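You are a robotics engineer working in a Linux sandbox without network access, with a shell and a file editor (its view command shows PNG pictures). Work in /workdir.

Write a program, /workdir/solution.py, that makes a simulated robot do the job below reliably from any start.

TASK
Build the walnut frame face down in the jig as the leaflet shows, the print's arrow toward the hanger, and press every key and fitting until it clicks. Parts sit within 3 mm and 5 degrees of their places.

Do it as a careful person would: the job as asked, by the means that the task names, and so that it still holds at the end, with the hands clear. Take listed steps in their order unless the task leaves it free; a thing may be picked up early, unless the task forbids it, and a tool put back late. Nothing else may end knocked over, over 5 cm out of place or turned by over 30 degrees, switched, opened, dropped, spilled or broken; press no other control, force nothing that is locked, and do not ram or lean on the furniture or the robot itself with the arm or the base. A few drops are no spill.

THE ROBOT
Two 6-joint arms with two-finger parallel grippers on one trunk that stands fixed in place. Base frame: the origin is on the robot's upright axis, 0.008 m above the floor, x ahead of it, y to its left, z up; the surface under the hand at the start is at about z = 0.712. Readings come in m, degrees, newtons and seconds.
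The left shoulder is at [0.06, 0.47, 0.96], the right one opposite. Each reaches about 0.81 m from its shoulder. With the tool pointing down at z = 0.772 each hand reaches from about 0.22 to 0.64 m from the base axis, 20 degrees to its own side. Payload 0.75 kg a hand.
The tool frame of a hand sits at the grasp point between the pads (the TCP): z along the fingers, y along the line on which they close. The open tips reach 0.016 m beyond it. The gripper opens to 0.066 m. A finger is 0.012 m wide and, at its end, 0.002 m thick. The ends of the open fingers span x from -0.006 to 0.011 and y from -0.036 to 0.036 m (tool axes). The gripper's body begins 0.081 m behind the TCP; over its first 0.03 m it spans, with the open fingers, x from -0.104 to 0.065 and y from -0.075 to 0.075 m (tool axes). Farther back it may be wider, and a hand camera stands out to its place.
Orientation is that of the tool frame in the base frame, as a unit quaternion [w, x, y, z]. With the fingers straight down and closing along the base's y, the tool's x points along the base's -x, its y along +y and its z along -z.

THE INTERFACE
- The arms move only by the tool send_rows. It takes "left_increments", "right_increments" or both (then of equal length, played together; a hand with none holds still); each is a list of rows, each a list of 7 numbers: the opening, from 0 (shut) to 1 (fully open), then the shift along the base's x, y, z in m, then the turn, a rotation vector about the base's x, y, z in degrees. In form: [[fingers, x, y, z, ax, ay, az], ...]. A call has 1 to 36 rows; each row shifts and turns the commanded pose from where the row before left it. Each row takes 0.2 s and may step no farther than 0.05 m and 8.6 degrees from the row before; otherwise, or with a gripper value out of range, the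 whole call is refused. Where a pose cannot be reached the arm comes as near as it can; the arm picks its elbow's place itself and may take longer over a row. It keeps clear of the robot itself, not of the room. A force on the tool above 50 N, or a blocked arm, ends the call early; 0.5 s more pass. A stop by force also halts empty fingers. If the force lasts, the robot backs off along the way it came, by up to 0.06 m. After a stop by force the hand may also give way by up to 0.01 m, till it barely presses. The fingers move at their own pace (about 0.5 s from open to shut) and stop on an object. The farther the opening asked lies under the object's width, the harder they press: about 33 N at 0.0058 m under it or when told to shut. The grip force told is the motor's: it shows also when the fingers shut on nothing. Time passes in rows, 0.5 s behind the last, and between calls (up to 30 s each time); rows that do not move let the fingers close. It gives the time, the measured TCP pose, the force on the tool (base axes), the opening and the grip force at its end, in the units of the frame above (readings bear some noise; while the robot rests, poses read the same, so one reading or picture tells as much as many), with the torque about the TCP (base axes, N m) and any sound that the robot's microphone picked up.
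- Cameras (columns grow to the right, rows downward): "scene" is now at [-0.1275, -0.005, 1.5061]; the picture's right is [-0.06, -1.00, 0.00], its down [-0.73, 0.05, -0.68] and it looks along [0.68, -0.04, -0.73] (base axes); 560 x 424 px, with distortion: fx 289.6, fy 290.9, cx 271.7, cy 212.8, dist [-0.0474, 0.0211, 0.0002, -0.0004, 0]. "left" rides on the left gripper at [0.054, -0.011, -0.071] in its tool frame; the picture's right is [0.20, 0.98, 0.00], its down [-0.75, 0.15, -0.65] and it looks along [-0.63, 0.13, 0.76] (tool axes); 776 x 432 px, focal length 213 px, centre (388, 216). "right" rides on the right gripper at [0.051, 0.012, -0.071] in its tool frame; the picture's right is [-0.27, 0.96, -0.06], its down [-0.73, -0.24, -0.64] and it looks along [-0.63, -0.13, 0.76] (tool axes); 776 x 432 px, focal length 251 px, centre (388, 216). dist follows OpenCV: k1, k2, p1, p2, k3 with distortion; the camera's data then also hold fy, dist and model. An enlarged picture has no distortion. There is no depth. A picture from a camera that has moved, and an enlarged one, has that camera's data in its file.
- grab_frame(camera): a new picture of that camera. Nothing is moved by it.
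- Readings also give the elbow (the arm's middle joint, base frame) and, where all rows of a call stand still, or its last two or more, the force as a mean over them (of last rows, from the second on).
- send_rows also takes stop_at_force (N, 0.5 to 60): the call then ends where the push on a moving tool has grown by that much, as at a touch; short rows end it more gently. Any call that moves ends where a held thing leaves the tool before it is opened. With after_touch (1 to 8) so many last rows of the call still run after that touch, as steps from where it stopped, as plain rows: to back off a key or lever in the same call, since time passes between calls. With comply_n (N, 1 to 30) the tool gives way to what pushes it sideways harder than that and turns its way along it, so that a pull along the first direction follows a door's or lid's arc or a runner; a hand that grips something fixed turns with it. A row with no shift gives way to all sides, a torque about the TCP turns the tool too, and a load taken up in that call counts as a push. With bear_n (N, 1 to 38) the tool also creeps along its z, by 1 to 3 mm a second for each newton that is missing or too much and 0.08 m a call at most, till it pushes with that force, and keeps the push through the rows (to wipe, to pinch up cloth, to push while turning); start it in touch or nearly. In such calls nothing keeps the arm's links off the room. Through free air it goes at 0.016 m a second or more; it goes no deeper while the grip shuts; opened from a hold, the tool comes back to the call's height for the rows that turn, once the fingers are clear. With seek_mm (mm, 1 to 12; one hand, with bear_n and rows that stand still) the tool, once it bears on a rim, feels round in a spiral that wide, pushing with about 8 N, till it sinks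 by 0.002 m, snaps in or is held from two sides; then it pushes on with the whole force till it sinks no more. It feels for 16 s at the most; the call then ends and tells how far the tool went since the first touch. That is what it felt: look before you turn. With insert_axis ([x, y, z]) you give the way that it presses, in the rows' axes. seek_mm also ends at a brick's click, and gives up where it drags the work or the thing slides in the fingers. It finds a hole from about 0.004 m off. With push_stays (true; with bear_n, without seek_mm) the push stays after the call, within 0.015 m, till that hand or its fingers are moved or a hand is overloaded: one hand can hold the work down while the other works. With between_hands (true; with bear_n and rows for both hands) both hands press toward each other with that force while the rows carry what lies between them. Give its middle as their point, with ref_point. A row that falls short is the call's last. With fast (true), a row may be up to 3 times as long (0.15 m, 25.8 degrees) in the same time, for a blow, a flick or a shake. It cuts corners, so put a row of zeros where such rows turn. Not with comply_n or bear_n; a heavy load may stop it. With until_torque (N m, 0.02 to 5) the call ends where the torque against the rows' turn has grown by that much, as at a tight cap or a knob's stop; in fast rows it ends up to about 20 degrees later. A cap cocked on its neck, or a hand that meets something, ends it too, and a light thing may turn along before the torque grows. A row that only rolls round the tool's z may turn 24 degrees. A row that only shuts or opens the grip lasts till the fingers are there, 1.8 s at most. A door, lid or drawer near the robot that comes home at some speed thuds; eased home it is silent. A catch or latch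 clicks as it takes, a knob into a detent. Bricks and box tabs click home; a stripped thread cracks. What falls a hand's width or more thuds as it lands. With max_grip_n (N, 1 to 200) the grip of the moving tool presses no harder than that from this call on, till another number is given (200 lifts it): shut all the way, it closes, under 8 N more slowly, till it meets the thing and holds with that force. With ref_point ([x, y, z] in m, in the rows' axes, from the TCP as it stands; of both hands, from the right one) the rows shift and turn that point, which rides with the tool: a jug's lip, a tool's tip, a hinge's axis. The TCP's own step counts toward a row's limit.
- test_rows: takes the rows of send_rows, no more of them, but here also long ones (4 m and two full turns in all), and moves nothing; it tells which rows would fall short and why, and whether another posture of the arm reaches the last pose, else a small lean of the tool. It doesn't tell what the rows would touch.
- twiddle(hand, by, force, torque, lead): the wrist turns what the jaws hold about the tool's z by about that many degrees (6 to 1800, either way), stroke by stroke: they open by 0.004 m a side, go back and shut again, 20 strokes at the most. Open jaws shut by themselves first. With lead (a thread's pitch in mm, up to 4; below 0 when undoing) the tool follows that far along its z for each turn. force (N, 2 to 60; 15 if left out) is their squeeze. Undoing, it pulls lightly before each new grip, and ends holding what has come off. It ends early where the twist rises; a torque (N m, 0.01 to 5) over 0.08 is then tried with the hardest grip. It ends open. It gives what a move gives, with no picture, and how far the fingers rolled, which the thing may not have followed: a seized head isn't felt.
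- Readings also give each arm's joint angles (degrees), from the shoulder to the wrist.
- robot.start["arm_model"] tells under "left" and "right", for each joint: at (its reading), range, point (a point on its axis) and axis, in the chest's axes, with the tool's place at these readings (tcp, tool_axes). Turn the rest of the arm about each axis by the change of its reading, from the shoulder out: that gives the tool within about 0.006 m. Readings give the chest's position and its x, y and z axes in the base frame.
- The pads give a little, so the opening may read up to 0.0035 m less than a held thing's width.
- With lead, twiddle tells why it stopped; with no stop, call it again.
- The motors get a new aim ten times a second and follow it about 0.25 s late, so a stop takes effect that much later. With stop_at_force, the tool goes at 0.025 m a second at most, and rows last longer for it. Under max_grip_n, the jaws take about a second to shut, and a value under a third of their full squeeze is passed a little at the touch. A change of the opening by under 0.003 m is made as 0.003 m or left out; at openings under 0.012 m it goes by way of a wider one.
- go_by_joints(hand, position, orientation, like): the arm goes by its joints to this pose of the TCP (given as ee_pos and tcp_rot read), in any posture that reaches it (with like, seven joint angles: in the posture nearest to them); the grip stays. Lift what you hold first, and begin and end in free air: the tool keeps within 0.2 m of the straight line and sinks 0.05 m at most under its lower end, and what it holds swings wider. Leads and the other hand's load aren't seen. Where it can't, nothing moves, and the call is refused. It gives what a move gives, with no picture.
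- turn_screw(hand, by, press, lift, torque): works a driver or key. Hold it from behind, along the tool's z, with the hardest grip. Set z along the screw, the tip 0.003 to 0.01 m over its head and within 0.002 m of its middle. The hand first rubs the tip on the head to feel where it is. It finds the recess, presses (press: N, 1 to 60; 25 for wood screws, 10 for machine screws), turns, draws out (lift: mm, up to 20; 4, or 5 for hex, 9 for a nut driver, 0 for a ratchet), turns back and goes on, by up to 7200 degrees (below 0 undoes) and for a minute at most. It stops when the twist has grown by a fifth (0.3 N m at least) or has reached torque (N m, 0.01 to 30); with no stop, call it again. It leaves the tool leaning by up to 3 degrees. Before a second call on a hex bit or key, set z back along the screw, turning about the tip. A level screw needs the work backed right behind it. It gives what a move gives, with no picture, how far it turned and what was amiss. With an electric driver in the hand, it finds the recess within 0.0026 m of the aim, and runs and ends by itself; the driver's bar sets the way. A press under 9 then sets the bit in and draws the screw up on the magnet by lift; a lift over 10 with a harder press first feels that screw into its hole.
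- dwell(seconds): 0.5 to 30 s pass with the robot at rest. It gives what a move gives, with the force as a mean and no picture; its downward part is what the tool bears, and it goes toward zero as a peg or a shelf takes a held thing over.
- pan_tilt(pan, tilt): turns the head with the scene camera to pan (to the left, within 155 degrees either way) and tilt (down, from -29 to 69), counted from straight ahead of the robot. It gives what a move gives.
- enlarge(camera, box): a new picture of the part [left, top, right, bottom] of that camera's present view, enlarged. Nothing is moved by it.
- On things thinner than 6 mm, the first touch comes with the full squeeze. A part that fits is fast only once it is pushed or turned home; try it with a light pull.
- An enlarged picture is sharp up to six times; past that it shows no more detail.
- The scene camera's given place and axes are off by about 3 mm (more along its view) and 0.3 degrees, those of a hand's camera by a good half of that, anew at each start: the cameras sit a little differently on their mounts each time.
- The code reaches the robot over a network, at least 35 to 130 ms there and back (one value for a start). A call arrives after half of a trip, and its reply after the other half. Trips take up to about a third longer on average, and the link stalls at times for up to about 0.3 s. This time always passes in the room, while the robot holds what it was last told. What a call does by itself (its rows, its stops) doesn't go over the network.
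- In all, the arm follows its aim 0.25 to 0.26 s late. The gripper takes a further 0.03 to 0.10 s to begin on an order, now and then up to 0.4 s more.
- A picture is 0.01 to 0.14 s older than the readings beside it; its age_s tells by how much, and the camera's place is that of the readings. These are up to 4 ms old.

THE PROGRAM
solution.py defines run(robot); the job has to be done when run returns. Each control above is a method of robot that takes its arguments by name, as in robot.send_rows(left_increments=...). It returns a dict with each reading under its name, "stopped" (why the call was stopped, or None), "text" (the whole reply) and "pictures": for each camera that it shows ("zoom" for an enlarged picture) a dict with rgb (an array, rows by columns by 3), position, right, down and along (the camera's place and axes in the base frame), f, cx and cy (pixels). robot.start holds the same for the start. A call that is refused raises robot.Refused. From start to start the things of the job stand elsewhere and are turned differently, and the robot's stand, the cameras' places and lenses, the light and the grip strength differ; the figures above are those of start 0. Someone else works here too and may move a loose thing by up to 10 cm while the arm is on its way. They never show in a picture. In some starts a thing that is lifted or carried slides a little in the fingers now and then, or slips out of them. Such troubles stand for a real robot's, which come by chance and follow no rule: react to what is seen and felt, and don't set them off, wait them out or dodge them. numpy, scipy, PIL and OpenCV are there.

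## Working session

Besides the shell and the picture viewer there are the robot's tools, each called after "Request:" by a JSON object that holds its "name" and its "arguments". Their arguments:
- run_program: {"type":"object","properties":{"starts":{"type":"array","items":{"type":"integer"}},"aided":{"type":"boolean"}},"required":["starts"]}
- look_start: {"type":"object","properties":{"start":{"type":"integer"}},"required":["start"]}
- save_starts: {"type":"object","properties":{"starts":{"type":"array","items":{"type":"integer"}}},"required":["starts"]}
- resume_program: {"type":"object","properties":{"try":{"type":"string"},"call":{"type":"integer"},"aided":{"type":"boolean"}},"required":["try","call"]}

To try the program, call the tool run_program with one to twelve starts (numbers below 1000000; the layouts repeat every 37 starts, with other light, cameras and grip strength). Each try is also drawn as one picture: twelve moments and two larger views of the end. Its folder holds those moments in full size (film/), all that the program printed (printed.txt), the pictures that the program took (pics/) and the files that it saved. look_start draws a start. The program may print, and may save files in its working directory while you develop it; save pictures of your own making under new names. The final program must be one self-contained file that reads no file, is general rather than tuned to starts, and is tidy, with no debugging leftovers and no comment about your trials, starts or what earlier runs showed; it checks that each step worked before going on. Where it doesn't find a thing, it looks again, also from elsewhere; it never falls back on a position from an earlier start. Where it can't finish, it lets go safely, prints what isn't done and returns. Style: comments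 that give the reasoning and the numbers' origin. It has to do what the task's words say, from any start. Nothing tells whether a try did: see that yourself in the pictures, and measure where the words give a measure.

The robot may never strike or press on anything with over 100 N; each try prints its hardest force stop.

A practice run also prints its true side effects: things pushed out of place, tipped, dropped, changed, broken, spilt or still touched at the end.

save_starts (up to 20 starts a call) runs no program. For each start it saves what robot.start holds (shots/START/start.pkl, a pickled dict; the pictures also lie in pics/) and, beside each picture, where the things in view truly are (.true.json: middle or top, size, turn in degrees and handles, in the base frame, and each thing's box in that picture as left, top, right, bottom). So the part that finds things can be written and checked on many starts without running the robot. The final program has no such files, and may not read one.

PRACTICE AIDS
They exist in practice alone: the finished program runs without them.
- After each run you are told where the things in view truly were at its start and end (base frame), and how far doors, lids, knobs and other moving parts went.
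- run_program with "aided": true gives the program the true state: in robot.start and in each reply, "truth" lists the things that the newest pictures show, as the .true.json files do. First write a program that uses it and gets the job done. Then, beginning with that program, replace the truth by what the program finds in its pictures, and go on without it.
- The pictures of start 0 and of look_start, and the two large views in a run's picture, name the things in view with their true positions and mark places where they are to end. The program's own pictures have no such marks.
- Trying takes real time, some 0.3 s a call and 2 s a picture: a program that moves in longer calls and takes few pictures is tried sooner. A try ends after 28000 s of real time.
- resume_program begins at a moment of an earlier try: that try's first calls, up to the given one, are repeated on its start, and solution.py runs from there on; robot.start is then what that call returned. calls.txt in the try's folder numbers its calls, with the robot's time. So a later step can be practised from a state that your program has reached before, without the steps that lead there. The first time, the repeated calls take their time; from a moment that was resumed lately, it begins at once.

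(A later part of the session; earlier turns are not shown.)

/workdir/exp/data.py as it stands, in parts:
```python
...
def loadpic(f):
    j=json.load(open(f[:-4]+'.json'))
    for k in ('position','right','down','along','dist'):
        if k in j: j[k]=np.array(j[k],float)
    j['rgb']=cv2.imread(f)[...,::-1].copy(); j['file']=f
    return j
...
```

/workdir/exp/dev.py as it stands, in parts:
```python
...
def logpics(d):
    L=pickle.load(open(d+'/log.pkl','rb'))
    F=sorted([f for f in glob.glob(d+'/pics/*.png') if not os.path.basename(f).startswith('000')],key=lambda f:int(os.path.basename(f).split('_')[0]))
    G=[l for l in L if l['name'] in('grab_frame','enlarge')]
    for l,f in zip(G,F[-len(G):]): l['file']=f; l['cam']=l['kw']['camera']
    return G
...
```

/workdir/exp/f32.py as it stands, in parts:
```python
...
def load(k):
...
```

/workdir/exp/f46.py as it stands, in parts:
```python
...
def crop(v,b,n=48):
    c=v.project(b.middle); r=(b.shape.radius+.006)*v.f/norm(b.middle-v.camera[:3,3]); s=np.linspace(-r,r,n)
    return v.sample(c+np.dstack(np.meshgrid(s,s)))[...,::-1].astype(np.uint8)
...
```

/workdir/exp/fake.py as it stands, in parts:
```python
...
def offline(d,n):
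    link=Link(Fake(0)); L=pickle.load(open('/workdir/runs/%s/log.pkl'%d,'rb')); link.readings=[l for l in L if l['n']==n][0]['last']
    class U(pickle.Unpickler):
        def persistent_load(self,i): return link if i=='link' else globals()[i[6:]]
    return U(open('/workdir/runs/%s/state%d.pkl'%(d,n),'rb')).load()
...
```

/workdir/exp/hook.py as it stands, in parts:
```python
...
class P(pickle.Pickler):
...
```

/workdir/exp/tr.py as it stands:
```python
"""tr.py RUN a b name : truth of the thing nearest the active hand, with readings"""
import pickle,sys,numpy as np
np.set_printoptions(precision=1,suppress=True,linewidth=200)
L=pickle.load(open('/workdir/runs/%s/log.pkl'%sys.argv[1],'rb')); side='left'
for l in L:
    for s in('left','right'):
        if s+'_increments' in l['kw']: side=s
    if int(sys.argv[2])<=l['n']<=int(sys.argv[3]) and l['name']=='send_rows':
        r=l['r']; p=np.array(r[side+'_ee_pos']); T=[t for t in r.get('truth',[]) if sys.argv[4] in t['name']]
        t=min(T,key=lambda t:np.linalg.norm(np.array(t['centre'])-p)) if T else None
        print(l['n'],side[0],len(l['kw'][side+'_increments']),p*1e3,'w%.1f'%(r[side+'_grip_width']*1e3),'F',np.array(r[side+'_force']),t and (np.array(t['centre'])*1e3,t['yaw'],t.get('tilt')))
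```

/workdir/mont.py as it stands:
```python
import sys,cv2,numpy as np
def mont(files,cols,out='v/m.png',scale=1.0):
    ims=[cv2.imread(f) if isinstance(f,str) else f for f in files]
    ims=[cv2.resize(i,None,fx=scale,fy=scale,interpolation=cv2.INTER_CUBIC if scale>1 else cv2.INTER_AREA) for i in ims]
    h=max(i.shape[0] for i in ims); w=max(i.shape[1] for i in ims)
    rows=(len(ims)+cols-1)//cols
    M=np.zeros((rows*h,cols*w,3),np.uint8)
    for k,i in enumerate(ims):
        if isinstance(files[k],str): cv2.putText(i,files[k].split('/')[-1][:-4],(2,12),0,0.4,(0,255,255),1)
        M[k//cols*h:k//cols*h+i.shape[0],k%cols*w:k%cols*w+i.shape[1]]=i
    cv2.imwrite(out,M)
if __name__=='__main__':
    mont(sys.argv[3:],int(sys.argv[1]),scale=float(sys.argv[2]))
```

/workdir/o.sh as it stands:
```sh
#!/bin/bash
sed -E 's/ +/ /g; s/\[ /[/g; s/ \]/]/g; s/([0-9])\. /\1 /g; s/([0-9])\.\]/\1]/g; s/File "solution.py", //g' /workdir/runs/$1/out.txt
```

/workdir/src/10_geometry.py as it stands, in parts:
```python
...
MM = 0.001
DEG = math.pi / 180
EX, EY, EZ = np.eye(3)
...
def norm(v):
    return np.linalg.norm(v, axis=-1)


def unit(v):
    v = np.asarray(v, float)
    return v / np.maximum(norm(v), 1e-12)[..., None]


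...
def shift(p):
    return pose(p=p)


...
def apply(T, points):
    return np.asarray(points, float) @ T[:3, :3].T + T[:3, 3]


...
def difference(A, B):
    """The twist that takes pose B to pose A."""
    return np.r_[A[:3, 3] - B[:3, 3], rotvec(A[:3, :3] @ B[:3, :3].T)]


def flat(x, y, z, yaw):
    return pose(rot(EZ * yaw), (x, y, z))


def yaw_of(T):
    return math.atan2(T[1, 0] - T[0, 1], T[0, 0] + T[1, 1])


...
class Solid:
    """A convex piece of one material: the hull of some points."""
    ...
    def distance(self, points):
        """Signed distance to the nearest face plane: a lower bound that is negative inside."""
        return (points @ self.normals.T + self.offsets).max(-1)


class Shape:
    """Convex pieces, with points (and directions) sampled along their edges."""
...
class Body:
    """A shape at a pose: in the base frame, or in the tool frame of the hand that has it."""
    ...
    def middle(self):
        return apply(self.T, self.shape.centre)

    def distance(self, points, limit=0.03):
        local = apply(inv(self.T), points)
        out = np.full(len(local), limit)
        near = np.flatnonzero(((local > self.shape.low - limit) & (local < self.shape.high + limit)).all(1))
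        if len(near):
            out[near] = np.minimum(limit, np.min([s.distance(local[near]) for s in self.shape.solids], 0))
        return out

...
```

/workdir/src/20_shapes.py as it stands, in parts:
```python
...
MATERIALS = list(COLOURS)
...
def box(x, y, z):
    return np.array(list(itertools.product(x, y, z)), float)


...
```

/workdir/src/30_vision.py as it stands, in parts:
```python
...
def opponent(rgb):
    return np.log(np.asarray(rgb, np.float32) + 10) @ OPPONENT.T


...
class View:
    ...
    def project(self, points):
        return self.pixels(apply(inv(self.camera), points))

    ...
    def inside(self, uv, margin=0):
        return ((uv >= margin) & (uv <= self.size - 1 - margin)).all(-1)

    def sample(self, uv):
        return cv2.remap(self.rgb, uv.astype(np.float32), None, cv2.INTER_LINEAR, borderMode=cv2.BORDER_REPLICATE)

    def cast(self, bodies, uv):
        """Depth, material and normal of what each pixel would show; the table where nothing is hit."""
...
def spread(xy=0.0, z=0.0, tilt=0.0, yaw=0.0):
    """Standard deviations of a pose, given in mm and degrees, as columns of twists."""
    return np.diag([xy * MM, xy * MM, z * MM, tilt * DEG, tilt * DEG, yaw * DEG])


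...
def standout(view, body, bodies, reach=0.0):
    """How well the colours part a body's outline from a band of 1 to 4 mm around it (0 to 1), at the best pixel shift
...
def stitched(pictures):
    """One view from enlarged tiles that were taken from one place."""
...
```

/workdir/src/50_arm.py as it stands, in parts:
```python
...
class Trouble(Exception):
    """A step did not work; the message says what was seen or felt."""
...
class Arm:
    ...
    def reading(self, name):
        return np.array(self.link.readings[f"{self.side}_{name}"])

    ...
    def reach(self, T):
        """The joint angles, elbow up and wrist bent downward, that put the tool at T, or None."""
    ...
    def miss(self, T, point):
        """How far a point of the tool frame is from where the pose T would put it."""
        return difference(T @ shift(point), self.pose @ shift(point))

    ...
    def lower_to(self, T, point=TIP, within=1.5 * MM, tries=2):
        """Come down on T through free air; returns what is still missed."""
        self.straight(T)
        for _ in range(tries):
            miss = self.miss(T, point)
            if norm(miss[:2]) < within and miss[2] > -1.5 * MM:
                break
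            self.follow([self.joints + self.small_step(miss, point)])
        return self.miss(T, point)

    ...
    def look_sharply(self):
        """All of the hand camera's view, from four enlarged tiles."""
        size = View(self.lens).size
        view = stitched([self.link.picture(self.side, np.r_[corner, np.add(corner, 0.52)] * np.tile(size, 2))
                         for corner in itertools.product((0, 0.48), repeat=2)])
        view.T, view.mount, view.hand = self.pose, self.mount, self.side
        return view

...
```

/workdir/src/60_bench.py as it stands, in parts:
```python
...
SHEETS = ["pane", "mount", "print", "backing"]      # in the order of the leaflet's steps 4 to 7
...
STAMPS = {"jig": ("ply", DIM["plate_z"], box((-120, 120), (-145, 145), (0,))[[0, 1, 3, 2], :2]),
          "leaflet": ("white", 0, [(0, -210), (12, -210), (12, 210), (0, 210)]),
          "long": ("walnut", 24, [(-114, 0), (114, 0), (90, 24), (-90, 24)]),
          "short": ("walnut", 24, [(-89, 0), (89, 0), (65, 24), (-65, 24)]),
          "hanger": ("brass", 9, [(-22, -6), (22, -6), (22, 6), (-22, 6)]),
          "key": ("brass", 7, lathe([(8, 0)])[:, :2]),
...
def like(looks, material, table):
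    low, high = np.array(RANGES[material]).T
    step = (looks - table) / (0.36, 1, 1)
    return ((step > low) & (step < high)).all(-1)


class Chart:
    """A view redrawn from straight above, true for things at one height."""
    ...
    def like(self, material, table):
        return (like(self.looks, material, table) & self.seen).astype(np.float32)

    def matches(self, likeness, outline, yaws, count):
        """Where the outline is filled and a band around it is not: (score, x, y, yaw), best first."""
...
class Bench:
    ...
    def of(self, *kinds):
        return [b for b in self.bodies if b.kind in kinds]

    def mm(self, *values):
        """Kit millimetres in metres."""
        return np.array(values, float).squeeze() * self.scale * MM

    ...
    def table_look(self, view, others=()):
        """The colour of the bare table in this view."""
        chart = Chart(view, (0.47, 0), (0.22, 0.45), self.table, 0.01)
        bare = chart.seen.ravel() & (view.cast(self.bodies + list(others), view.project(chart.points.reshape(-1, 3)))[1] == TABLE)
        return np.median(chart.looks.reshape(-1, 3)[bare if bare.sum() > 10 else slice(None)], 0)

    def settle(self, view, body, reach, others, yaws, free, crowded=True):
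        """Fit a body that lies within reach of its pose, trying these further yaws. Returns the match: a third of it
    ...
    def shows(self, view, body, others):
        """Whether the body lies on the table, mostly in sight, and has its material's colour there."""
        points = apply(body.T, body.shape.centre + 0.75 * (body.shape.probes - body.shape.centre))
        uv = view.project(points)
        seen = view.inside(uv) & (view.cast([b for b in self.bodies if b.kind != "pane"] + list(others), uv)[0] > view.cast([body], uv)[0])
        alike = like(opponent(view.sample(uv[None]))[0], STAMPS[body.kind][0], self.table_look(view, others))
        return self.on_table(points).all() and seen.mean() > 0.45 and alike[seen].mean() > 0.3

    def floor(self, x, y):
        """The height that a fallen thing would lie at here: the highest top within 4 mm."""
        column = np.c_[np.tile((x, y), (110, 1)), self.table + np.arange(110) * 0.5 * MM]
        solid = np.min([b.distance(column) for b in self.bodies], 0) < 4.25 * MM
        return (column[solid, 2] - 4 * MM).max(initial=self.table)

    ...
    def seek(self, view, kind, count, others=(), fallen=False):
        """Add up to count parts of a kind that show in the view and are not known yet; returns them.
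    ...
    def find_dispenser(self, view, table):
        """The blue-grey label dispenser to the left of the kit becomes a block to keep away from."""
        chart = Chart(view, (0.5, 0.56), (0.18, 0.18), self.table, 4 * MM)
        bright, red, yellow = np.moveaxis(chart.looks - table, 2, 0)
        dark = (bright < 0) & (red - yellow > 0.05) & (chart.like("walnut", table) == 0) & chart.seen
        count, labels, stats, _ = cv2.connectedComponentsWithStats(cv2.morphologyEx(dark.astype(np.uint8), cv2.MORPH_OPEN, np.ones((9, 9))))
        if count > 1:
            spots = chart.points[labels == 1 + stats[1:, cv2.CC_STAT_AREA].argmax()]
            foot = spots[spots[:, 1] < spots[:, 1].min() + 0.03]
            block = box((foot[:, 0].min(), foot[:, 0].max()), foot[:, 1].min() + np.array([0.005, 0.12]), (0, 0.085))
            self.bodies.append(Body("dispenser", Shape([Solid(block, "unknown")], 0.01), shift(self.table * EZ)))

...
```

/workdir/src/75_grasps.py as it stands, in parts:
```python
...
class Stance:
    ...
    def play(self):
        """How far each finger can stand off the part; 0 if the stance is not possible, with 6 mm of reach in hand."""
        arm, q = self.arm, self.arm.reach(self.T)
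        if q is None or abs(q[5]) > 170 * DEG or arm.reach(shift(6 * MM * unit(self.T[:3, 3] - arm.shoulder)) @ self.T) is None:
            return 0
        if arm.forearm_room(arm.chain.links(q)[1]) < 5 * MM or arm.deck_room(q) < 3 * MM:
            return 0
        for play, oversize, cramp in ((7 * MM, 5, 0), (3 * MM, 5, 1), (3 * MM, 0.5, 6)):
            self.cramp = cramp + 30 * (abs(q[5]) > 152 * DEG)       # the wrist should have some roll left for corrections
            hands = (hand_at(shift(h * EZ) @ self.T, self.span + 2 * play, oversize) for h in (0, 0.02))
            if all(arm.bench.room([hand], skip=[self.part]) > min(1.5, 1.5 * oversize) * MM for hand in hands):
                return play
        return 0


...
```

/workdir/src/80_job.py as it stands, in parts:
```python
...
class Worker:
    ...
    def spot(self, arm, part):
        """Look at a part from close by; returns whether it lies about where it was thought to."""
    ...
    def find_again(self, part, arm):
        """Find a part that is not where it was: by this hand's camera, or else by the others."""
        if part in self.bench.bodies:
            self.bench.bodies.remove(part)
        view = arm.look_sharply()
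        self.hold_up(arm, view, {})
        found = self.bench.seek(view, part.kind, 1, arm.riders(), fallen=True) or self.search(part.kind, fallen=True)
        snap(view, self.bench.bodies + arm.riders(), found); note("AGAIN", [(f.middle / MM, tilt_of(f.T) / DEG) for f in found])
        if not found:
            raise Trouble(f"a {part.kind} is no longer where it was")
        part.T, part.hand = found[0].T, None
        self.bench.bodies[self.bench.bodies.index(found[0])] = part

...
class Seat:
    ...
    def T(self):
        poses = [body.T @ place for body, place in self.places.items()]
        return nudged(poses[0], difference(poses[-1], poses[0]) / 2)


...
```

View /workdir/v/m.png

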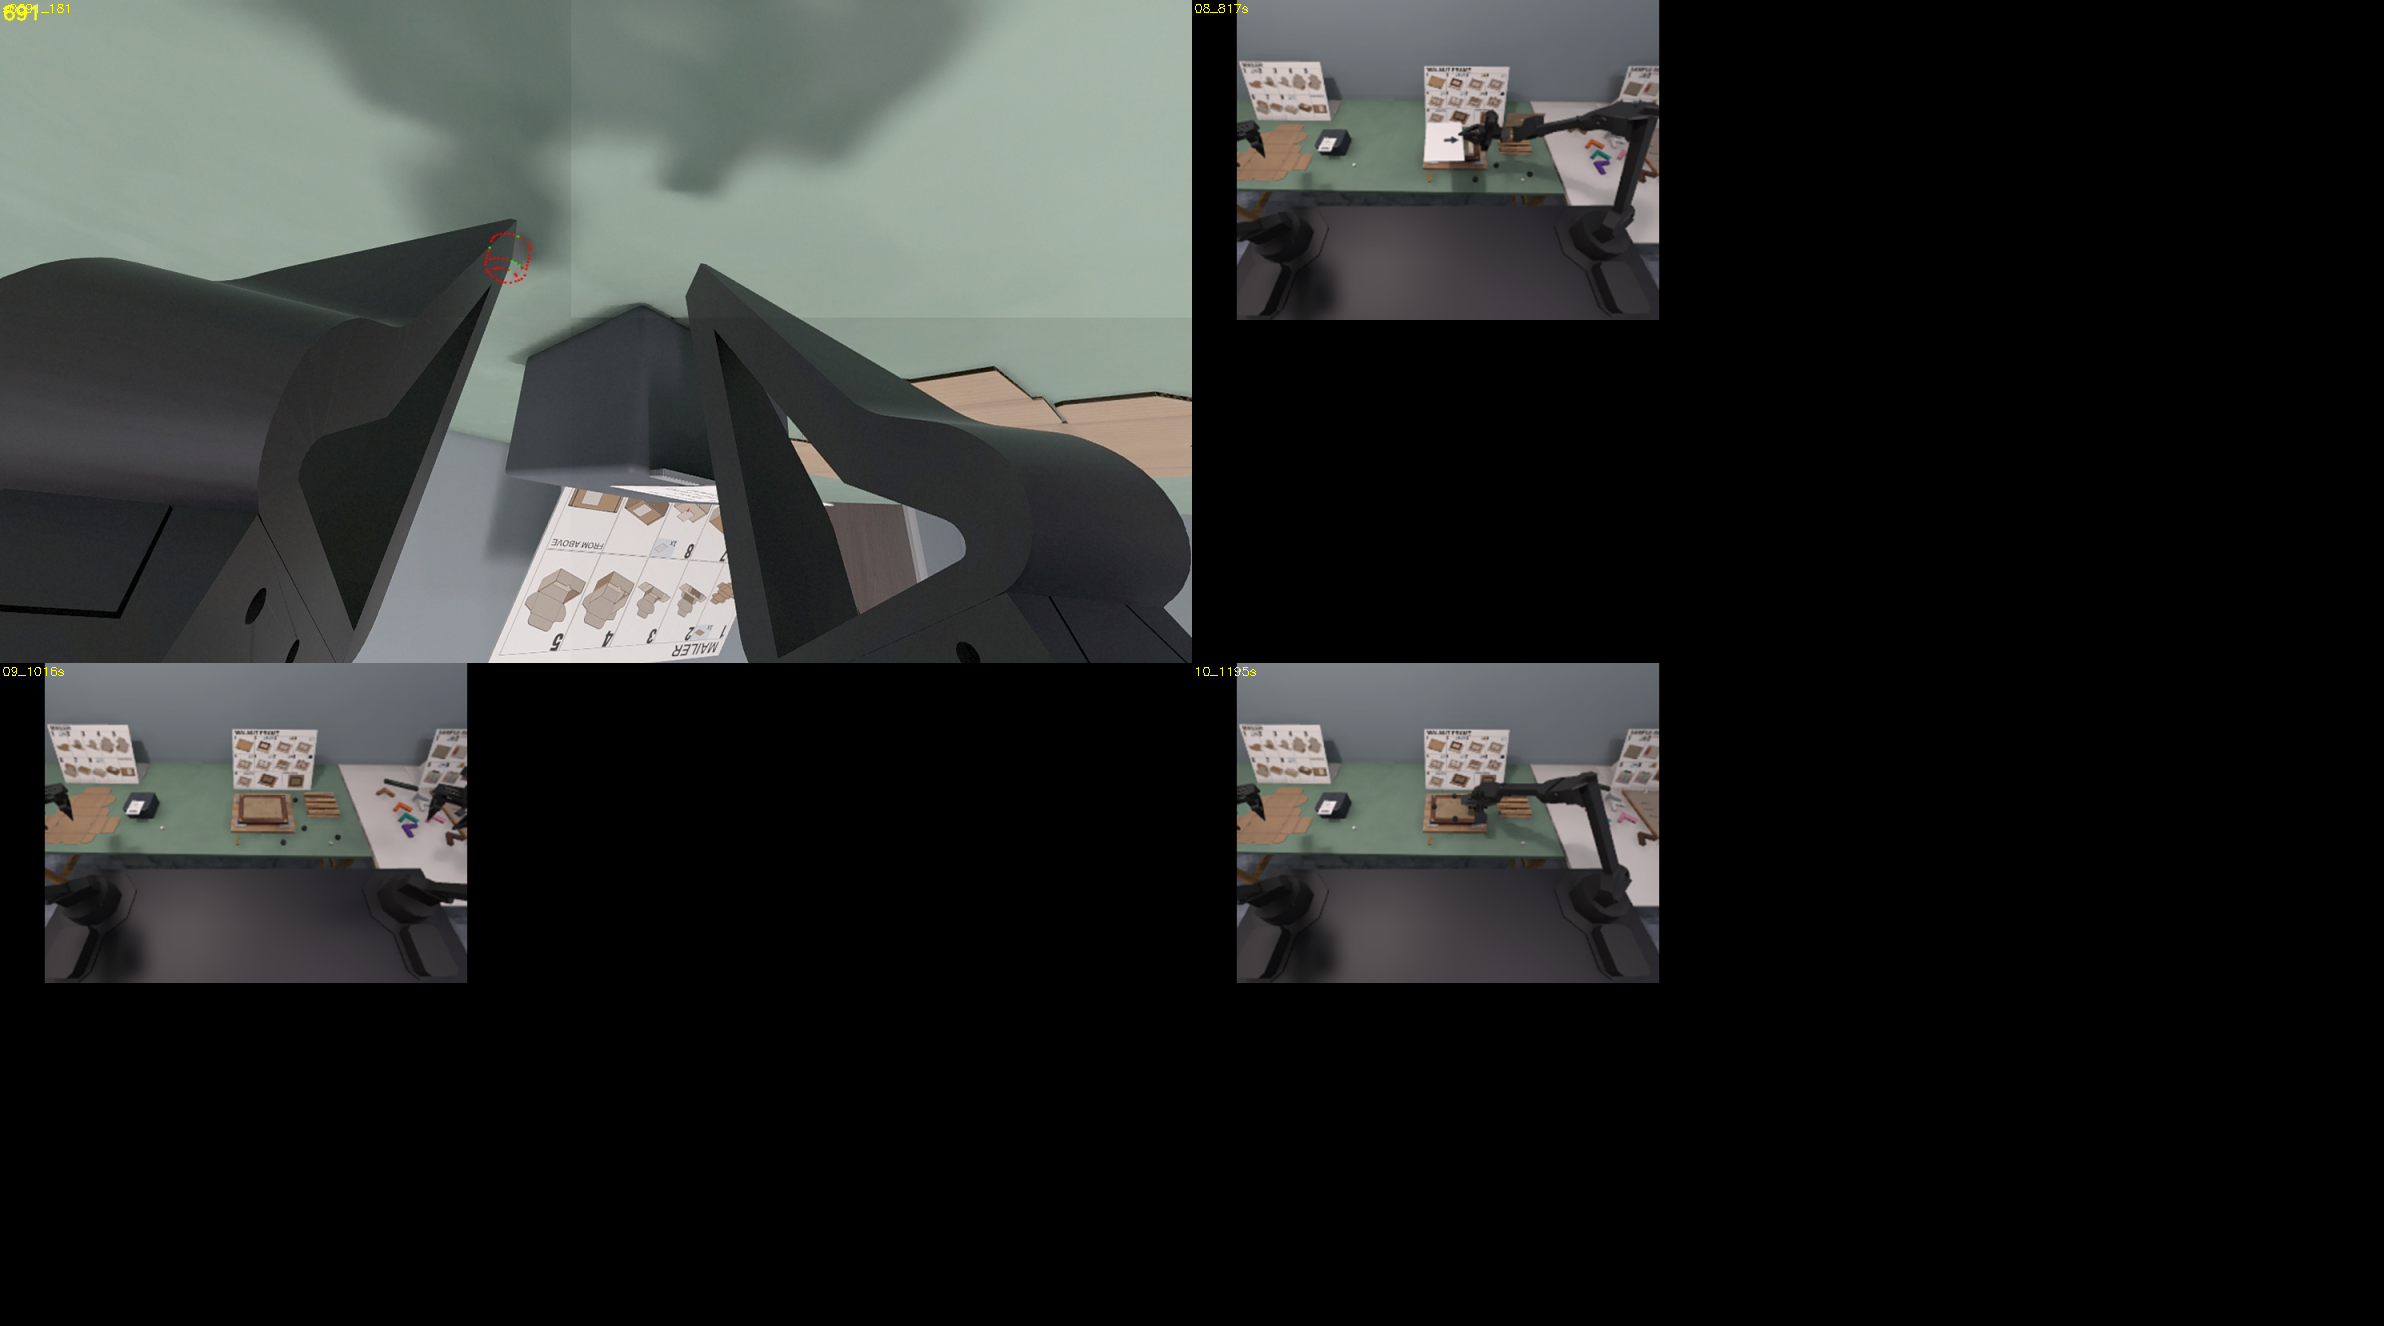

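```bash
cd /workdir
./o.sh 033_start83 | sed -n '/^\[64[3-9]/,/^\[71[0-9]/p' | cut -c1-150 | head -24; python3 exp/tr.py 033_start83 650 654 "button" | cut -c1-200;  python3 mont.py 3 0.5 $(ls runs/033_start83/s06[4-9]*.jpg runs/033_start83/s070*.jpg | tail -6)
```

```text
[645 1157s] look l [0.1 0 -0.1 -0 -0 -0] jig 0.90/172 | button 0.79/109 [0.5 -0.3 -0.1] | short 0.67/205 [0.4 -0.7 0]
[645 1157s] HOME [0.17 -0.16 0.53] 0.24411813004326513
[645 1157s] state saved 645
[645 1157s] STEP 22 setting the buttons on
[645 1158s] take button right (0, -34, 0, 5) [475 -248 726]
[649 1166s] look r [0.1 0 -0.2 -0 -0.1 0] jig 0.83/46 | button 0.74/50 [0.1 0 -0.3]
[654 1169s] >> stopped in row 2 (right hand): the force on the tool passed its limit at 50 N (the readings are from after the stop); the commanded pos
[654 1169s] TROUBLE the right arm was stopped: stopped in row 2 (right hand): the force on the tool passed its limit at 50 N (the readings are from af
[665 1181s] take button right (0, -34, 0, 5) [475 -248 726]
[667 1186s] look r [0 0.1 -0.2 -0 -0.1 0] jig 0.84/43 | button 0.71/52 [0.1 0.1 -0.7]
[672 1189s] >> stopped in row 2 (right hand): the force on the tool passed its limit at 50 N (the readings are from after the stop); the commanded pos
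[672 1189s] TROUBLE the right arm was stopped: stopped in row 2 (right hand): the force on the tool passed its limit at 50 N (the readings are from af
[683 1201s] take button right (0, -34, 0, 5) [475 -248 726]
[685 1207s] look r [0.1 0 -0.3 0 -0 0.1] jig 0.81/42 | button 0.65/52 [0.1 0 0.3]
[690 1210s] lower 4 [-2.4 -1.2 -9 -0.7 0.5 -0.2] [-21 -13.7 34.1]
[690 1210s] TROUBLE the fingers did not get around the button
[701 1222s] take button right (0, -34, 0, 5) [475 -248 726]
[703 1227s] look r [0.2 0.1 -0.3 -0 -0 0.1] jig 0.83/41 | button 0.65/54 [0.2 0.1 -0.2]
[705 1228s] lower 1 [0.7 -0.8 0.5 -0.1 -0.2 -0.2] [-4.9 -2.1 3]
[706 1229s] width 21.3 of 22.5 32.1
[709 1241s] hold 0.89 0 [0.15 -0.36 0.67 -0.67 0.34 -0.25]
[711 1242s] look r [-0.5 -0 0.1 0.1 -0.1 0] jig 0.97/187 | button* 0.88/65 [0.2 0.1 -0.1 0.1 0.3 0] | long 0.87/138 [-0.4 0.3 -0.1]
650 r 2 [ 468.  -253.5  740.1] w28.1 F [-3.  -2.3  2.6] (array([ 476., -242.,  719.]), -77.0, 0)
651 r 2 [ 469.4 -253.4  735.5] w29.6 F [-18.8 -10.4  24.5] (array([ 476., -242.,  719.]), -77.0, 0)
652 r 2 [ 469.6 -253.4  735.3] w29.9 F [-21.1 -14.4  27.7] (array([ 476., -242.,  719.]), -77.0, 0)
653 r 2 [ 469.9 -253.4  735.2] w30.2 F [-23.9 -16.7  35.2] (array([ 476., -242.,  719.]), -77.0, 0)
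654 r 2 [ 469.6 -253.3  735.7] w28.1 F [ 0.5  0.3 -0.4] (array([ 476., -242.,  719.]), -77.0, 0)
```

View /workdir/v/m.png

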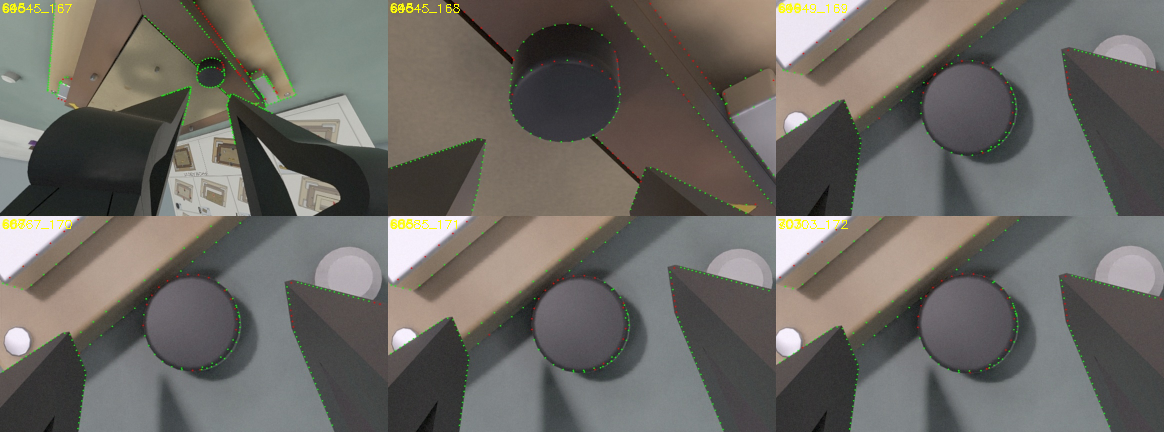

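```bash
cd /workdir && ./o.sh 033_start80 | sed -n '/STEP 5/,/^\[394/p' | grep -vE "saved" | grep -vE "^\[(3[5-9][0-9]) .* look" | cut -c1-175 | head -75
```

```text
[177 395s] STEP 5 setting the keys in
[177 395s] take key right (0, -10, 0, 8.5) [395 -25 728]
[181 404s] look r [0 -0 0.5 0.1 -0 -0] jig 0.00/0 | key 0.99/97 [-0.1 0 -0]
[184 405s] lower 2 [-0.8 -1.1 -1.5 -0.3 0.3 0] [1 0.4 1.4]
[185 406s] width 7.9 of 9.3 32.4
[188 415s] hold 0.92 0 [-0.2 -0.04 -0.23 -0.53 -1.19 0.1]
[190 417s] take key left (0, -10, 0, 8.5) [380 -3 728]
[194 424s] look l [-0.2 -0 0.6 -0.1 0.2 0] jig 1.00/9 | key 0.99/90 [-0.4 0 -0.3]
[197 426s] lower 2 [0.5 -0.5 0 0 -0 0.1] [-3.8 5.5 1.5]
[198 427s] width 8.2 of 9.3 33.1
[200 430s] hold 0.88 0 [-0.03 -0.2 0.26 0.39 -0.02 -1.01]
[202 432s] look l [0.5 -0.4 -0.3 0.1 0.3 -0.2] jig 0.88/116 | key* 0.94/90 [0 0 0 0.2 0.1 -0.4] | short 0.83/112 [-1 0.3 0.1] | long 0.87/108 [-0 0.2 0.2]
[204 433s] lower 2 [-0.5 0.5 -0.2 0 0.2 0.1] [0.3 0.3 0.5]
[206 435s] look l [0.4 0.1 -0.1 0 0.2 -0] jig 0.85/105 | key* 0.96/90 [0.1 -0 -0.3 0 -0.1 -0.2] | short 0.82/90 [0 -0 0.1] | long 0.81/98 [0.1 0.1 0.1]
[209 437s] look l [-0.1 -0.1 0 0.1 0.2 -0] jig 0.82/108 | key* 0.97/69 [0.1 -0.1 -0.4 -0.1 -0.5 -0.1] | short 0.84/82 [0.1 0 0] | long 0.80/95 [0.1 0.1 0.1]
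[209 437s] IN 0 [0.16 0.32 2.04 -0.02 0.46 0.18] [-3.3 4.3 5.8]
[212 442s] look l [0.5 -0.2 0.1 -0 0.2 -0] jig 0.95/108 | key* 0.97/59 [-0.2 -0 0 0.3 -0.6 -0.1] | short 0.81/68 [-0 0.6 0.1] | long 0.76/85 [0.1 0.9 -0]
[212 442s] IN 1.5 [-0.24 0.28 -2.72 -0.11 1.02 0.51] [1.5 -0.4 2.1]
[216 446s] look l [-0.2 0.2 -0 -0 -0.1 0.1] jig 0.90/118 | key 0.97/70 [-0.1 0.2 0.9] | short 0.88/96 [-0 0.2 0] | long 0.81/98 [-0.2 0.2 -0.1]
[216 447s] DROPPED [0.08 -0.06 1.35 -0.23 -0.67 0.87]
[216 447s] STEP 6 setting the keys in
[216 447s] take key right (0, 27, 0, 8.5) [520 -363 728]
[220 454s] look r [0 0 -0.1 0.1 0 0] jig 0.00/0 | key 1.00/104 [-0.1 -0 -0]
[222 455s] lower 1 [-0.6 0.2 -0.1 -0.1 -0 0] [0.9 -0.4 2]
[223 456s] width 8.2 of 9.3 32.7
[225 461s] hold 0.95 0 [-0.58 -0.21 -0.34 -0.32 0.77 0.29]
[227 462s] look r [-0.5 0.3 -0.4 0 -0.1 0] jig 0.90/125 | key* 1.00/105 [0 -0 0.1 0.1 0.1 0.1] | short 0.94/86 [-0.3 1.2 0] | long 0.86/283 [-0.1 1.3 0.1]
[230 467s] lower 3 [0.4 0.5 0.5 -0.1 -0.1 -0.3] [-7.5 -4.6 0.3]
[232 468s] look r [-0.1 0.1 0.3 -0.1 0.1 0] jig 0.85/115 | key* 1.00/103 [0.1 0 -0.2 0.1 -0.1 0.1] | short 0.79/76 [0.2 0.2 -0] | long 0.89/239 [0.1 0.1 -0]
[235 471s] look r [0.2 0.1 -0.4 -0.1 -0.3 -0.1] jig 0.79/116 | key* 1.00/89 [0.2 0 -0.3 -0 0 0.1] | short 0.76/91 [0.2 -0 0] | long 0.81/237 [0.5 0.6 0.2]
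[235 471s] IN 0 [0.88 0.15 1.6 -0.33 -0.35 -0.07] [-1.2 -0.1 3.7]
[238 475s] look r [0.1 -0 0.1 0 0.2 0] jig 0.87/109 | key* 0.97/75 [0 0 -0.2 0 0.1 -0.1] | short 0.75/88 [-0 0.4 0.1] | long 0.86/214 [-0.6 0.1 -0.2]
[238 475s] IN 1.5 [0.33 -0.07 -1 0.12 0.23 -0.1] [2.4 1 7.5]
[242 480s] look r [-0 -0.1 0.4 0.1 -0.1 0] jig 0.88/142 | key 0.34/93 [-0.9 0.5 -2.1] | short 0.89/57 [-0.2 0.9 0.2] | long 0.82/258 [-0.2 0.7 -0.4]
[242 480s] TROUBLE the key did not stay in its seat
[247 483s] look r [-0 -0.3 1.1 0.1 -0.2 -0.2] jig 0.78/125
[257 497s] found key [array([636.58, -84 , 771.41])]
[257 497s] AGAIN [(array([636.58, -84 , 771.41]), 9.431271145162665)]
[265 512s] take key right (0, 27, 0, 8.5) [637 -84 771]
[271 520s] look r [-0.7 0.2 0.1 0 -0.1 -0.1] jig 0.91/116
[271 522s] AGAIN [(array([634.48, -87.73, 771.19]), 2.5813546772219795)]
[271 522s] NOT THERE 0.0
[271 523s] take key right (0, 40, 0, 8.5) [634 -88 771]
[274 527s] look r [-0.7 0.1 -0.4 0.1 -0.1 0] jig 0.68/37 | key 0.55/91 [-1.1 -0.2 -0.2]
[276 528s] lower 1 [-0.6 -1.2 -0.7 -0.1 0.4 -0] [-3.3 -2.7 2]
[277 529s] width 7.9 of 9.3 33.3
[278 532s] >> stopped in row 6 (right hand): the held thing left the tool; the commanded pose is now the measured one None
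[278 532s] TROUBLE the right arm was stopped: stopped in row 6 (right hand): the held thing left the tool; the commanded pose is now the measured one
[279 533s] LOST key [625.16 -89.1 890.49]
[281 534s] true dovetail key [0.449, 0.108, 0.767] 6.0 0
[281 534s] true dovetail key [0.611, 0.122, 0.767] 94.0 0
[281 534s] true dovetail key [0.631, -0.093, 0.767] -174.0 0
[281 534s] true dovetail key [0.457, -0.404, 0.737] 53.0 0
[286 536s] look r [-1.4 -0.1 -0.6 0 -0.3 0] jig 0.98/110
[295 551s] found key [array([462.82, -213.26, 736.47])]
[295 551s] AGAIN [(array([462.82, -213.26, 736.47]), 88.58996624831357)]
[303 577s] take key right (90, 45, 1) [463 -213 736]
[309 587s] look r [-0.5 0.4 0.4 -0.5 -0.2 -0] jig 0.92/156
[350 640s] found key []
[350 640s] AGAIN []
[350 640s] TROUBLE a key is no longer where it was
[359 651s] take key right (0, 34, 0, 8.5) [467 -398 728]
[363 657s] lower 1 [0.1 -0.4 0.4 0.2 0.1 -0.1] [-1.2 0.6 2.2]
[364 658s] width 8.2 of 9.3 32.5
[366 664s] hold 0.88 0 [-0.05 -0.28 -0.25 -0.28 1.2 0.33]
[370 667s] lower 2 [0.4 -0.1 0.7 0 0.1 -0.1] [-7 -4.5 2.1]
[375 671s] IN 0 [2.52 -0.5 4.65 -0.18 -0.57 -0.45] [-9.7 -6.4 6.7]
[378 676s] IN 1.5 [1.62 -0.07 4.52 0.36 0.25 -0.61] [2.8 1 6]
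[381 681s] IN 2.5 [0.76 2.29 4.02 0.64 1.14 -0.67] [0.7 0.8 8.6]
[382 684s] >> None snap
[384 686s] IN 3.5 [1.48 2.03 3.38 1.19 1.22 -0.63] [-1.9 0.1 8.8]
[387 689s] IN 2 [1 2.26 3.33 1.67 1.57 -0.8] [-3.6 -1.6 7.6]
[390 693s] IN 3 [1.35 2.03 3.38 1.48 1.54 -0.83] [0.3 0.7 10.5]
[393 697s] IN 4.5 [0.96 2.37 3.33 1.56 1.63 -0.84] [-1 -0.6 12.9]
[393 697s] TROUBLE the key did not go into its seat
```

```bash
cd /workdir && python3 exp/tr.py 033_start80 236 280 "key" | grep -E "^(236|239|240|275|276|277|278)" | cut -c1-150; python3 exp/tr.py 033_start95 254 259 "key" | cut -c1-150; cd exp; python3 - <<'EOF'
from fake import *
w=offline('033_start80',216); B=w.bench
print([(b.kind,(b.middle*1e3).round(),round(yaw_of(b.T)/DEG)) for b in B.of('hanger','key')])
G={l['n']:l for l in logpics('/workdir/runs/033_start80')}; print([n for n in G if 280<n<300])
v=stitched([loadpic(G[n]['file']) for n in range(288,296)]); v.T=w.eye; h=B.of('hanger')[0]
k=min(B.of('key'),key=lambda b:norm(b.middle[:2]-(.52,-.363))); B.bodies.remove(k)
f=B.seek(v,'key',1,(),True); print([(x.middle,B.settle(v,x,1e-3,(),(0,),spread(1,0,0,1)),standout(v,x,B.bodies)[1]) for x in f])
ims=[crop(v,B.bodies,h,300,raw=True),crop(v,B.bodies,h,300)]+[crop(v,B.bodies,x,300,pad=3) for x in f]
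ims+=[cv2.resize(cv2.imread(x),(540,300)) for x in sorted(glob.glob('/workdir/runs/033_start80/s0242*'))[-1:]]
cv2.imwrite('/workdir/v/a.png',np.hstack(ims))
EOF
```

```text
236 r 9 [628.9 -91.5 792. ] w8.2 F [2.4 1.  7.5] (array([632., -92., 777.]), -174.0, 6)
239 r 3 [630.1 -92.7 792.9] w19.0 F [ 0.7 -0.9  1.1] (array([631., -92., 776.]), -177.0, 0)
240 r 4 [630.7 -93.5 806.9] w19.1 F [ 2.5  1.6 -3.4] (array([631., -92., 776.]), -177.0, 0)
275 r 3 [617.6 -96.7 809.9] w25.0 F [ 2.1 -0.3  1.3] (array([631., -92., 776.]), -177.0, 0)
276 r 2 [618.5 -95.  796.1] w25.0 F [-3.3 -2.7  2. ] (array([631., -92., 776.]), -177.0, 0)
277 r 3 [618.8 -95.5 795.8] w7.9 F [-4.6 -4.5  3.5] (array([630., -92., 775.]), -174.0, 11)
278 r 13 [616.2 -95.2 897.9] w0.0 F [-1.7 -1.2 -0.5] (array([631., -93., 767.]), -174.0, 0)
256 r 3 [ 497.7 -124.6  784.1] w23.2 F [-0.3  0.4  2.1] (array([ 505., -129.,  771.]), -179.0, 0)
257 r 4 [ 496.6 -124.4  801.1] w23.2 F [-1.7  0.  -3.2] (array([ 505., -129.,  771.]), -179.0, 0)
[('hanger', array([ 473., -227.,  726.]), -78), ('key', array([ 467., -398.,  728.]), 99), ('key', array([ 520., -363.,  728.]), 51), ('key', array([619., 128., 758.]), -37), ('key', array([456., 114., 758.]), 52)]
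[281, 283, 284, 285, 286, 288, 289, 290, 291, 292, 293, 294, 295, 296, 297, 298, 299]
[(array([ 0.46, -0.21,  0.74]), np.float64(0.7772821681993501), 0.8415989279747009)]
```

View /workdir/v/a.png

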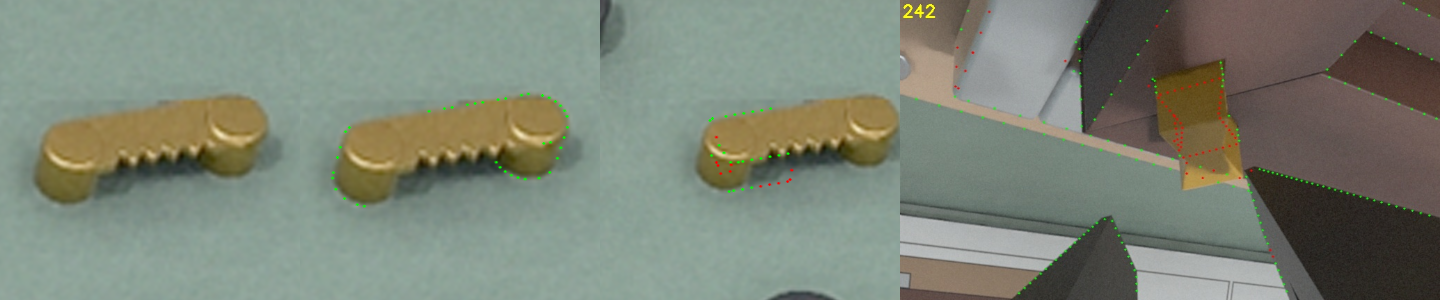

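```bash
cd /workdir && python3 - <<'EOF'
import pickle,glob,re,collections
C=collections.Counter()
for f in glob.glob('runs/0[123]*/log.pkl'):
    try: L=pickle.load(open(f,'rb'))
    except Exception: continue
    for l in L:
        if isinstance(l,dict) and 'r' in l:
            for t in l['r'].get('text','').splitlines():
                if 'out of reach' in t: C[f.split('/')[1]+' '+t[t.find('can:'):][:230]]+=1
for k,v in sorted(C.items())[:14]: print(v,k)
EOF
grep -n "COLOURS = " -A8 src/*.py | cut -c1-200; grep -n "STAMPS = " -A12 src/60_bench.py | cut -c1-200; sed -n '/^def like/,/^class Bench/p' src/60_bench.py
```

```text
1 012_start7 can: row 1 (row 1: the arm would meet the robot's body; short by 0.003 m and 0.0 degrees)
2 012_start7 can: row 1 (row 1: the arm would meet the robot's body; short by 0.01 m and 0.0 degrees)
1 012_start7 can: row 1 (row 1: the arm would meet the robot's body; short by 0.03 m and 0.0 degrees)
2 012_start7 can: row 1 (row 1: the arm would meet the robot's body; short by 0.031 m and 0.0 degrees)
1 031_start20 can: row 11 (row 11: the arm would meet the robot's body; short by 0.003 m and 0.0 degrees)
1 033_start39 can: row 2 (row 2: joint 2 at its end (1 is at the shoulder); short by 0.008 m and 0.0 degrees)
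1 033_start39 can: row 2 (row 2: the arm is stretched; short by 0.005 m and 0.0 degrees)
1 033_start40 can: row 1 (row 1: the arm is stretched; short by 0.009 m and 1.0 degrees)
1 033_start96 can: row 23 (row 23: joint 2 at its end (1 is at the shoulder); short by 0.001 m and 5.0 degrees)
src/20_shapes.py:8:COLOURS = {"table": (88, 116, 105), "ply": (185, 155, 110), "steel": (175, 170, 165),
src/20_shapes.py-9-           "walnut": (160, 118, 108), "brass": (170, 138, 35), "black": (36, 36, 38),
src/20_shapes.py-10-           "white": (205, 205, 200), "card": (200, 195, 175), "board": (170, 148, 108),
src/20_shapes.py-11-           "glass": (120, 150, 140), "finger": (22, 22, 22), "unknown": (100, 100, 100)}
src/20_shapes.py-12-MATERIALS = list(COLOURS)
src/20_shapes.py-13-
src/20_shapes.py-14-DIM = dict(plate_x=120, plate_y=145, plate_z=17.6, stop_x=90.2, stop_y=115.2, stop_w=12.7, stop_l=40, stop_z=12,
src/20_shapes.py-15-           long=228, short=178, width=30, top=24, ledge=11.8, height=24, notch_at=16.8, notch_a=2.9, notch_b=5.1,
src/20_shapes.py-16-           notch_d=7.9, stud_at=17, stud_r=2.2, stud_z=8, key_l=6.8, key_a=2.5, key_b=4.4, key_z=14,
19:STAMPS = {"jig": ("ply", DIM["plate_z"], box((-120, 120), (-145, 145), (0,))[[0, 1, 3, 2], :2]),
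20-          "leaflet": ("white", 0, [(0, -210), (12, -210), (12, 210), (0, 210)]),
21-          "long": ("walnut", 24, [(-114, 0), (114, 0), (90, 24), (-90, 24)]),
22-          "short": ("walnut", 24, [(-89, 0), (89, 0), (65, 24), (-65, 24)]),
23-          "hanger": ("brass", 9, [(-22, -6), (22, -6), (22, 6), (-22, 6)]),
24-          "key": ("brass", 7, lathe([(8, 0)])[:, :2]),
25-          "button": ("black", 6, lathe([(13, 0)])[:, :2]),
26-          "buffer": ("white", 12, lathe([(7, 0)])[:, :2])}
27-ENOUGH = 0.72       # the match that a part must reach; a corner of some larger thing can get two thirds
28-# The other faces that a part can fall on, as turns in degrees.
29-FACES = {"key": ((90, 0, 0), (0, 90, 0)), "button": ((90, 0, 0),), "buffer": ((90, 0, 0), (180, 0, 0)),
30-         "hanger": ((90, 0, 0), (-90, 0, 0), (180, 0, 0)), "long": (), "short": ()}
31-UPRIGHT = (0, 0, 0)
def like(looks, material, table):
    low, high = np.array(RANGES[material]).T
    step = (looks - table) / (0.36, 1, 1)
    return ((step > low) & (step < high)).all(-1)


class Chart:
    """A view redrawn from straight above, true for things at one height."""

    def __init__(self, view, middle, half, z, cell=1.5 * MM):
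        self.cell = cell
        x, y = np.meshgrid(*[np.arange(m - h, m + h, cell) for m, h in zip(middle, half)])
        self.points = np.dstack([x, y, np.full_like(x, z)])
        uv = np.clip(view.project(self.points), -1, 9999)
        self.seen = view.inside(uv)
        self.looks = opponent(cv2.blur(view.sample(uv), (3, 3)))

    def like(self, material, table):
        return (like(self.looks, material, table) & self.seen).astype(np.float32)

    def matches(self, likeness, outline, yaws, count):
        """Where the outline is filled and a band around it is not: (score, x, y, yaw), best first."""
        r = int(norm(outline).max() / self.cell) + 6
        best, turned = np.full(likeness.shape, -1.0), np.zeros(likeness.shape)
        for yaw in yaws:
            inside = np.zeros((2 * r + 1, 2 * r + 1), np.float32)
            corners = outline @ rot(EZ * yaw)[:2, :2].T / self.cell + r
            cv2.fillPoly(inside, [np.round(corners * 16).astype(np.int32)], 1, shift=4)
            band = cv2.dilate(inside, np.ones((9, 9))) - cv2.dilate(inside, np.ones((3, 3)))
            score = cv2.filter2D(likeness, -1, inside / inside.sum() - 0.6 * band / band.sum(), borderType=cv2.BORDER_CONSTANT)
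            turned[score > best] = yaw
            best = np.maximum(best, score)
        out = []
        while len(out) < count and best.max() > 0.25:
            at = np.unravel_index(best.argmax(), best.shape)
            out.append((best[at], *self.points[at][:2], turned[at]))
            cv2.circle(best, (int(at[1]), int(at[0])), int(0.013 / self.cell), -1, -1)
        return out


class Bench:
```

```bash
cd /workdir && ./rep <<'EOF'
@@@ 10
import math
===
import math
import re
@@@ 50
        margin = np.radians([5, 2, 12, 8, 8, 4])
===
        margin = np.radians([5, 2, 21, 8, 8, 4])
@@@ 50
        if reply["stopped"] or "out of reach" in reply["text"]:
===
        if reply["stopped"] or any(float(short) > 0.012 for short in re.findall(r"short by ([\d.]+) m", reply["text"])):
@@@ 50
        """Come down on T through free air; returns what is still missed."""
===
        """Come down on T through free air; returns what is still missed. More than 15 N is no friction, but a thing in the way."""
@@@ 50
            if norm(miss[:2]) < within and miss[2] > -1.5 * MM:
===
            if (norm(miss[:2]) < within and miss[2] > -1.5 * MM) or self.reading("force")[2] > 15:
@@@ 75
        """How far each finger can stand off the part; 0 if the stance is not possible, with 6 mm of reach in hand."""
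===
        """How far each finger can stand off the part; 0 if the stance is not possible, with 4 mm of reach in hand."""
@@@ 75
arm.reach(shift(6 * MM * unit(
===
arm.reach(shift(4 * MM * unit(
@@@ 75
        self.cost = cost + (max(0, stretch - 0.52) / 0.037) ** 2 if possible else math.inf
===
        self.cost = cost + (max(0, stretch - 0.52) / 0.037) ** 2 + arm.bench.snagged(self.T) if possible else math.inf
@@@ 60
        self.jig = self.rack = None
===
        self.jig = self.rack = None
        self.snags = []     # where a hand stood when something went wrong
@@@ 60
    def on_table(self, points, margin=-0.005):
===
    def snagged(self, T):
        """A cost for a tool's pose that is like one that has failed, so that the next try comes from another side."""
        return sum(8 * math.exp(-norm(difference(T, P)[3:]) / (25 * DEG)) for P in self.snags if math.dist(T[:3, 3], P[:3, 3]) < 0.035)

    def on_table(self, points, margin=-0.005):
@@@ 60
        """Whether the body lies on the table, mostly in sight, and has its material's colour there."""
...
        return self.on_table(points).all() and seen.mean() > 0.45 and alike[seen].mean() > 0.3
===
        """Whether the body lies on the table, mostly in sight, and has its material's colour where nothing known has it."""
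        points, material = apply(body.T, body.shape.centre + 0.75 * (body.shape.probes - body.shape.centre)), STAMPS[body.kind][0]
        uv = view.project(points)
        depth, known, _ = view.cast([b for b in self.bodies if b.kind != "pane"] + list(others), uv)
        seen = view.inside(uv) & (depth > view.cast([body], uv)[0])
        alike = like(opponent(view.sample(uv[None]))[0], material, self.table_look(view, others)) & (known != MATERIALS.index(material))
        return self.on_table(points).all() and seen.mean() > 0.45 and alike[seen].mean() > 0.3
@@@ 60
        """The height that a fallen thing would lie at here: the highest top within 4 mm."""
...
        return (column[solid, 2] - 4 * MM).max(initial=self.table)
===
        """The height that a fallen thing would lie at here: the highest top of a larger thing within 4 mm."""
        column = np.c_[np.tile((x, y), (110, 1)), self.table + np.arange(110) * 0.5 * MM]
        solid = np.min([b.distance(column) for b in self.of("jig", "rack", "long", "short", *SHEETS)], 0) < 4.25 * MM
        return (column[solid, 2] - 4 * MM).max(initial=self.table)
@@@ 60
        table = self.table_look(view)

        def stamp(
===
        self.scale, self.bodies = 1.0, []
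        table = self.table_look(view)

        def stamp(
@@@ 60
        """The blue-grey label dispenser to the left of the kit becomes a block to keep away from."""
...
            self.bodies.append(Body("dispenser", Shape([Solid(block, "unknown")], 0.01), shift(self.table * EZ)))
===
        """The label dispenser to the left of the kit, found by its blue-grey top, becomes a block to keep away from."""
        height = 0.075
        chart = Chart(view, apply(self.jig.T, 0.59 * EY)[:2], (0.15, 0.15), self.table + height, 3 * MM)
        bright, red, yellow = np.moveaxis(chart.looks - table, 2, 0)
        dark = (bright < 0) & (red - yellow > 0.05) & (chart.like("walnut", table) == 0) & chart.seen
        case = box((-0.053, 0.053), (-0.06, 0.06), (0, height))
        for _, x, y, yaw in chart.matches(np.float32(dark), case[[0, 2, 6, 4], :2], [yaw_of(self.jig.T)], 1):
            body = Body("dispenser", Shape([Solid(case, "black")], 5 * MM), flat(x, y, self.table, yaw))
            self.settle(view, body, 0.04, (), (0,), spread(4, 0, 0, 2))
            # Its label stands out by 0.03 m in front.
            body.shape = Shape([Solid(box((-0.085, 0.06), (-0.065, 0.065), (0, height + 0.005)), "unknown")], 0.01)
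            self.bodies.append(body)
@@@ 80
        if not self.spot(arm, part):
            self.find_again(part, arm)
            return False
===
        if not self.spot(arm, part):
            self.astray = part, arm
            raise Trouble(f"a {part.kind} is no longer where it was")
@@@ 80
        """Find a part that is not where it was: by this hand's camera, or else by the others."""
...
        view = arm.look_sharply()
===
        """Find a part that is not where it was: in the seat it was over, by this hand's camera, or else by the others."""
        seat = self.link.seat
        if seat and seat.kind == part.kind and seat.part not in self.mounted and norm(part.middle - seat.T[:3, 3]) < 0.2:
            part.T = seat.T
            if self.settled_in(self.hover(part)[0], part, seat):
                return
        self.bench.bodies.remove(part)
        view = arm.look_sharply()
EOF
grep -n "def box" -A5 src/*.py; grep -n "class Shape" -A8 src/10_geometry.py
```

```text
src/20_shapes.py:24:def box(x, y, z):
src/20_shapes.py-25-    return np.array(list(itertools.product(x, y, z)), float)
src/20_shapes.py-26-
src/20_shapes.py-27-
src/20_shapes.py-28-def prism(outline, z0, z1):
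src/20_shapes.py-29-    return np.array([(x, y, z) for z in (z0, z1) for x, y in outline], float)
119:class Shape:
120-    """Convex pieces, with points (and directions) sampled along their edges."""
121-
122-    def __init__(self, solids, spacing, grain=4 * MM):
123-        self.solids = solids
124-        points, directions = [], []
125-        for a, b in np.concatenate([s.edges for s in solids]):
126-            n = max(1, int(norm(b - a) / spacing + 0.37))
127-            points.append(a + np.outer((np.arange(n) + 0.5) / n, b - a))
```

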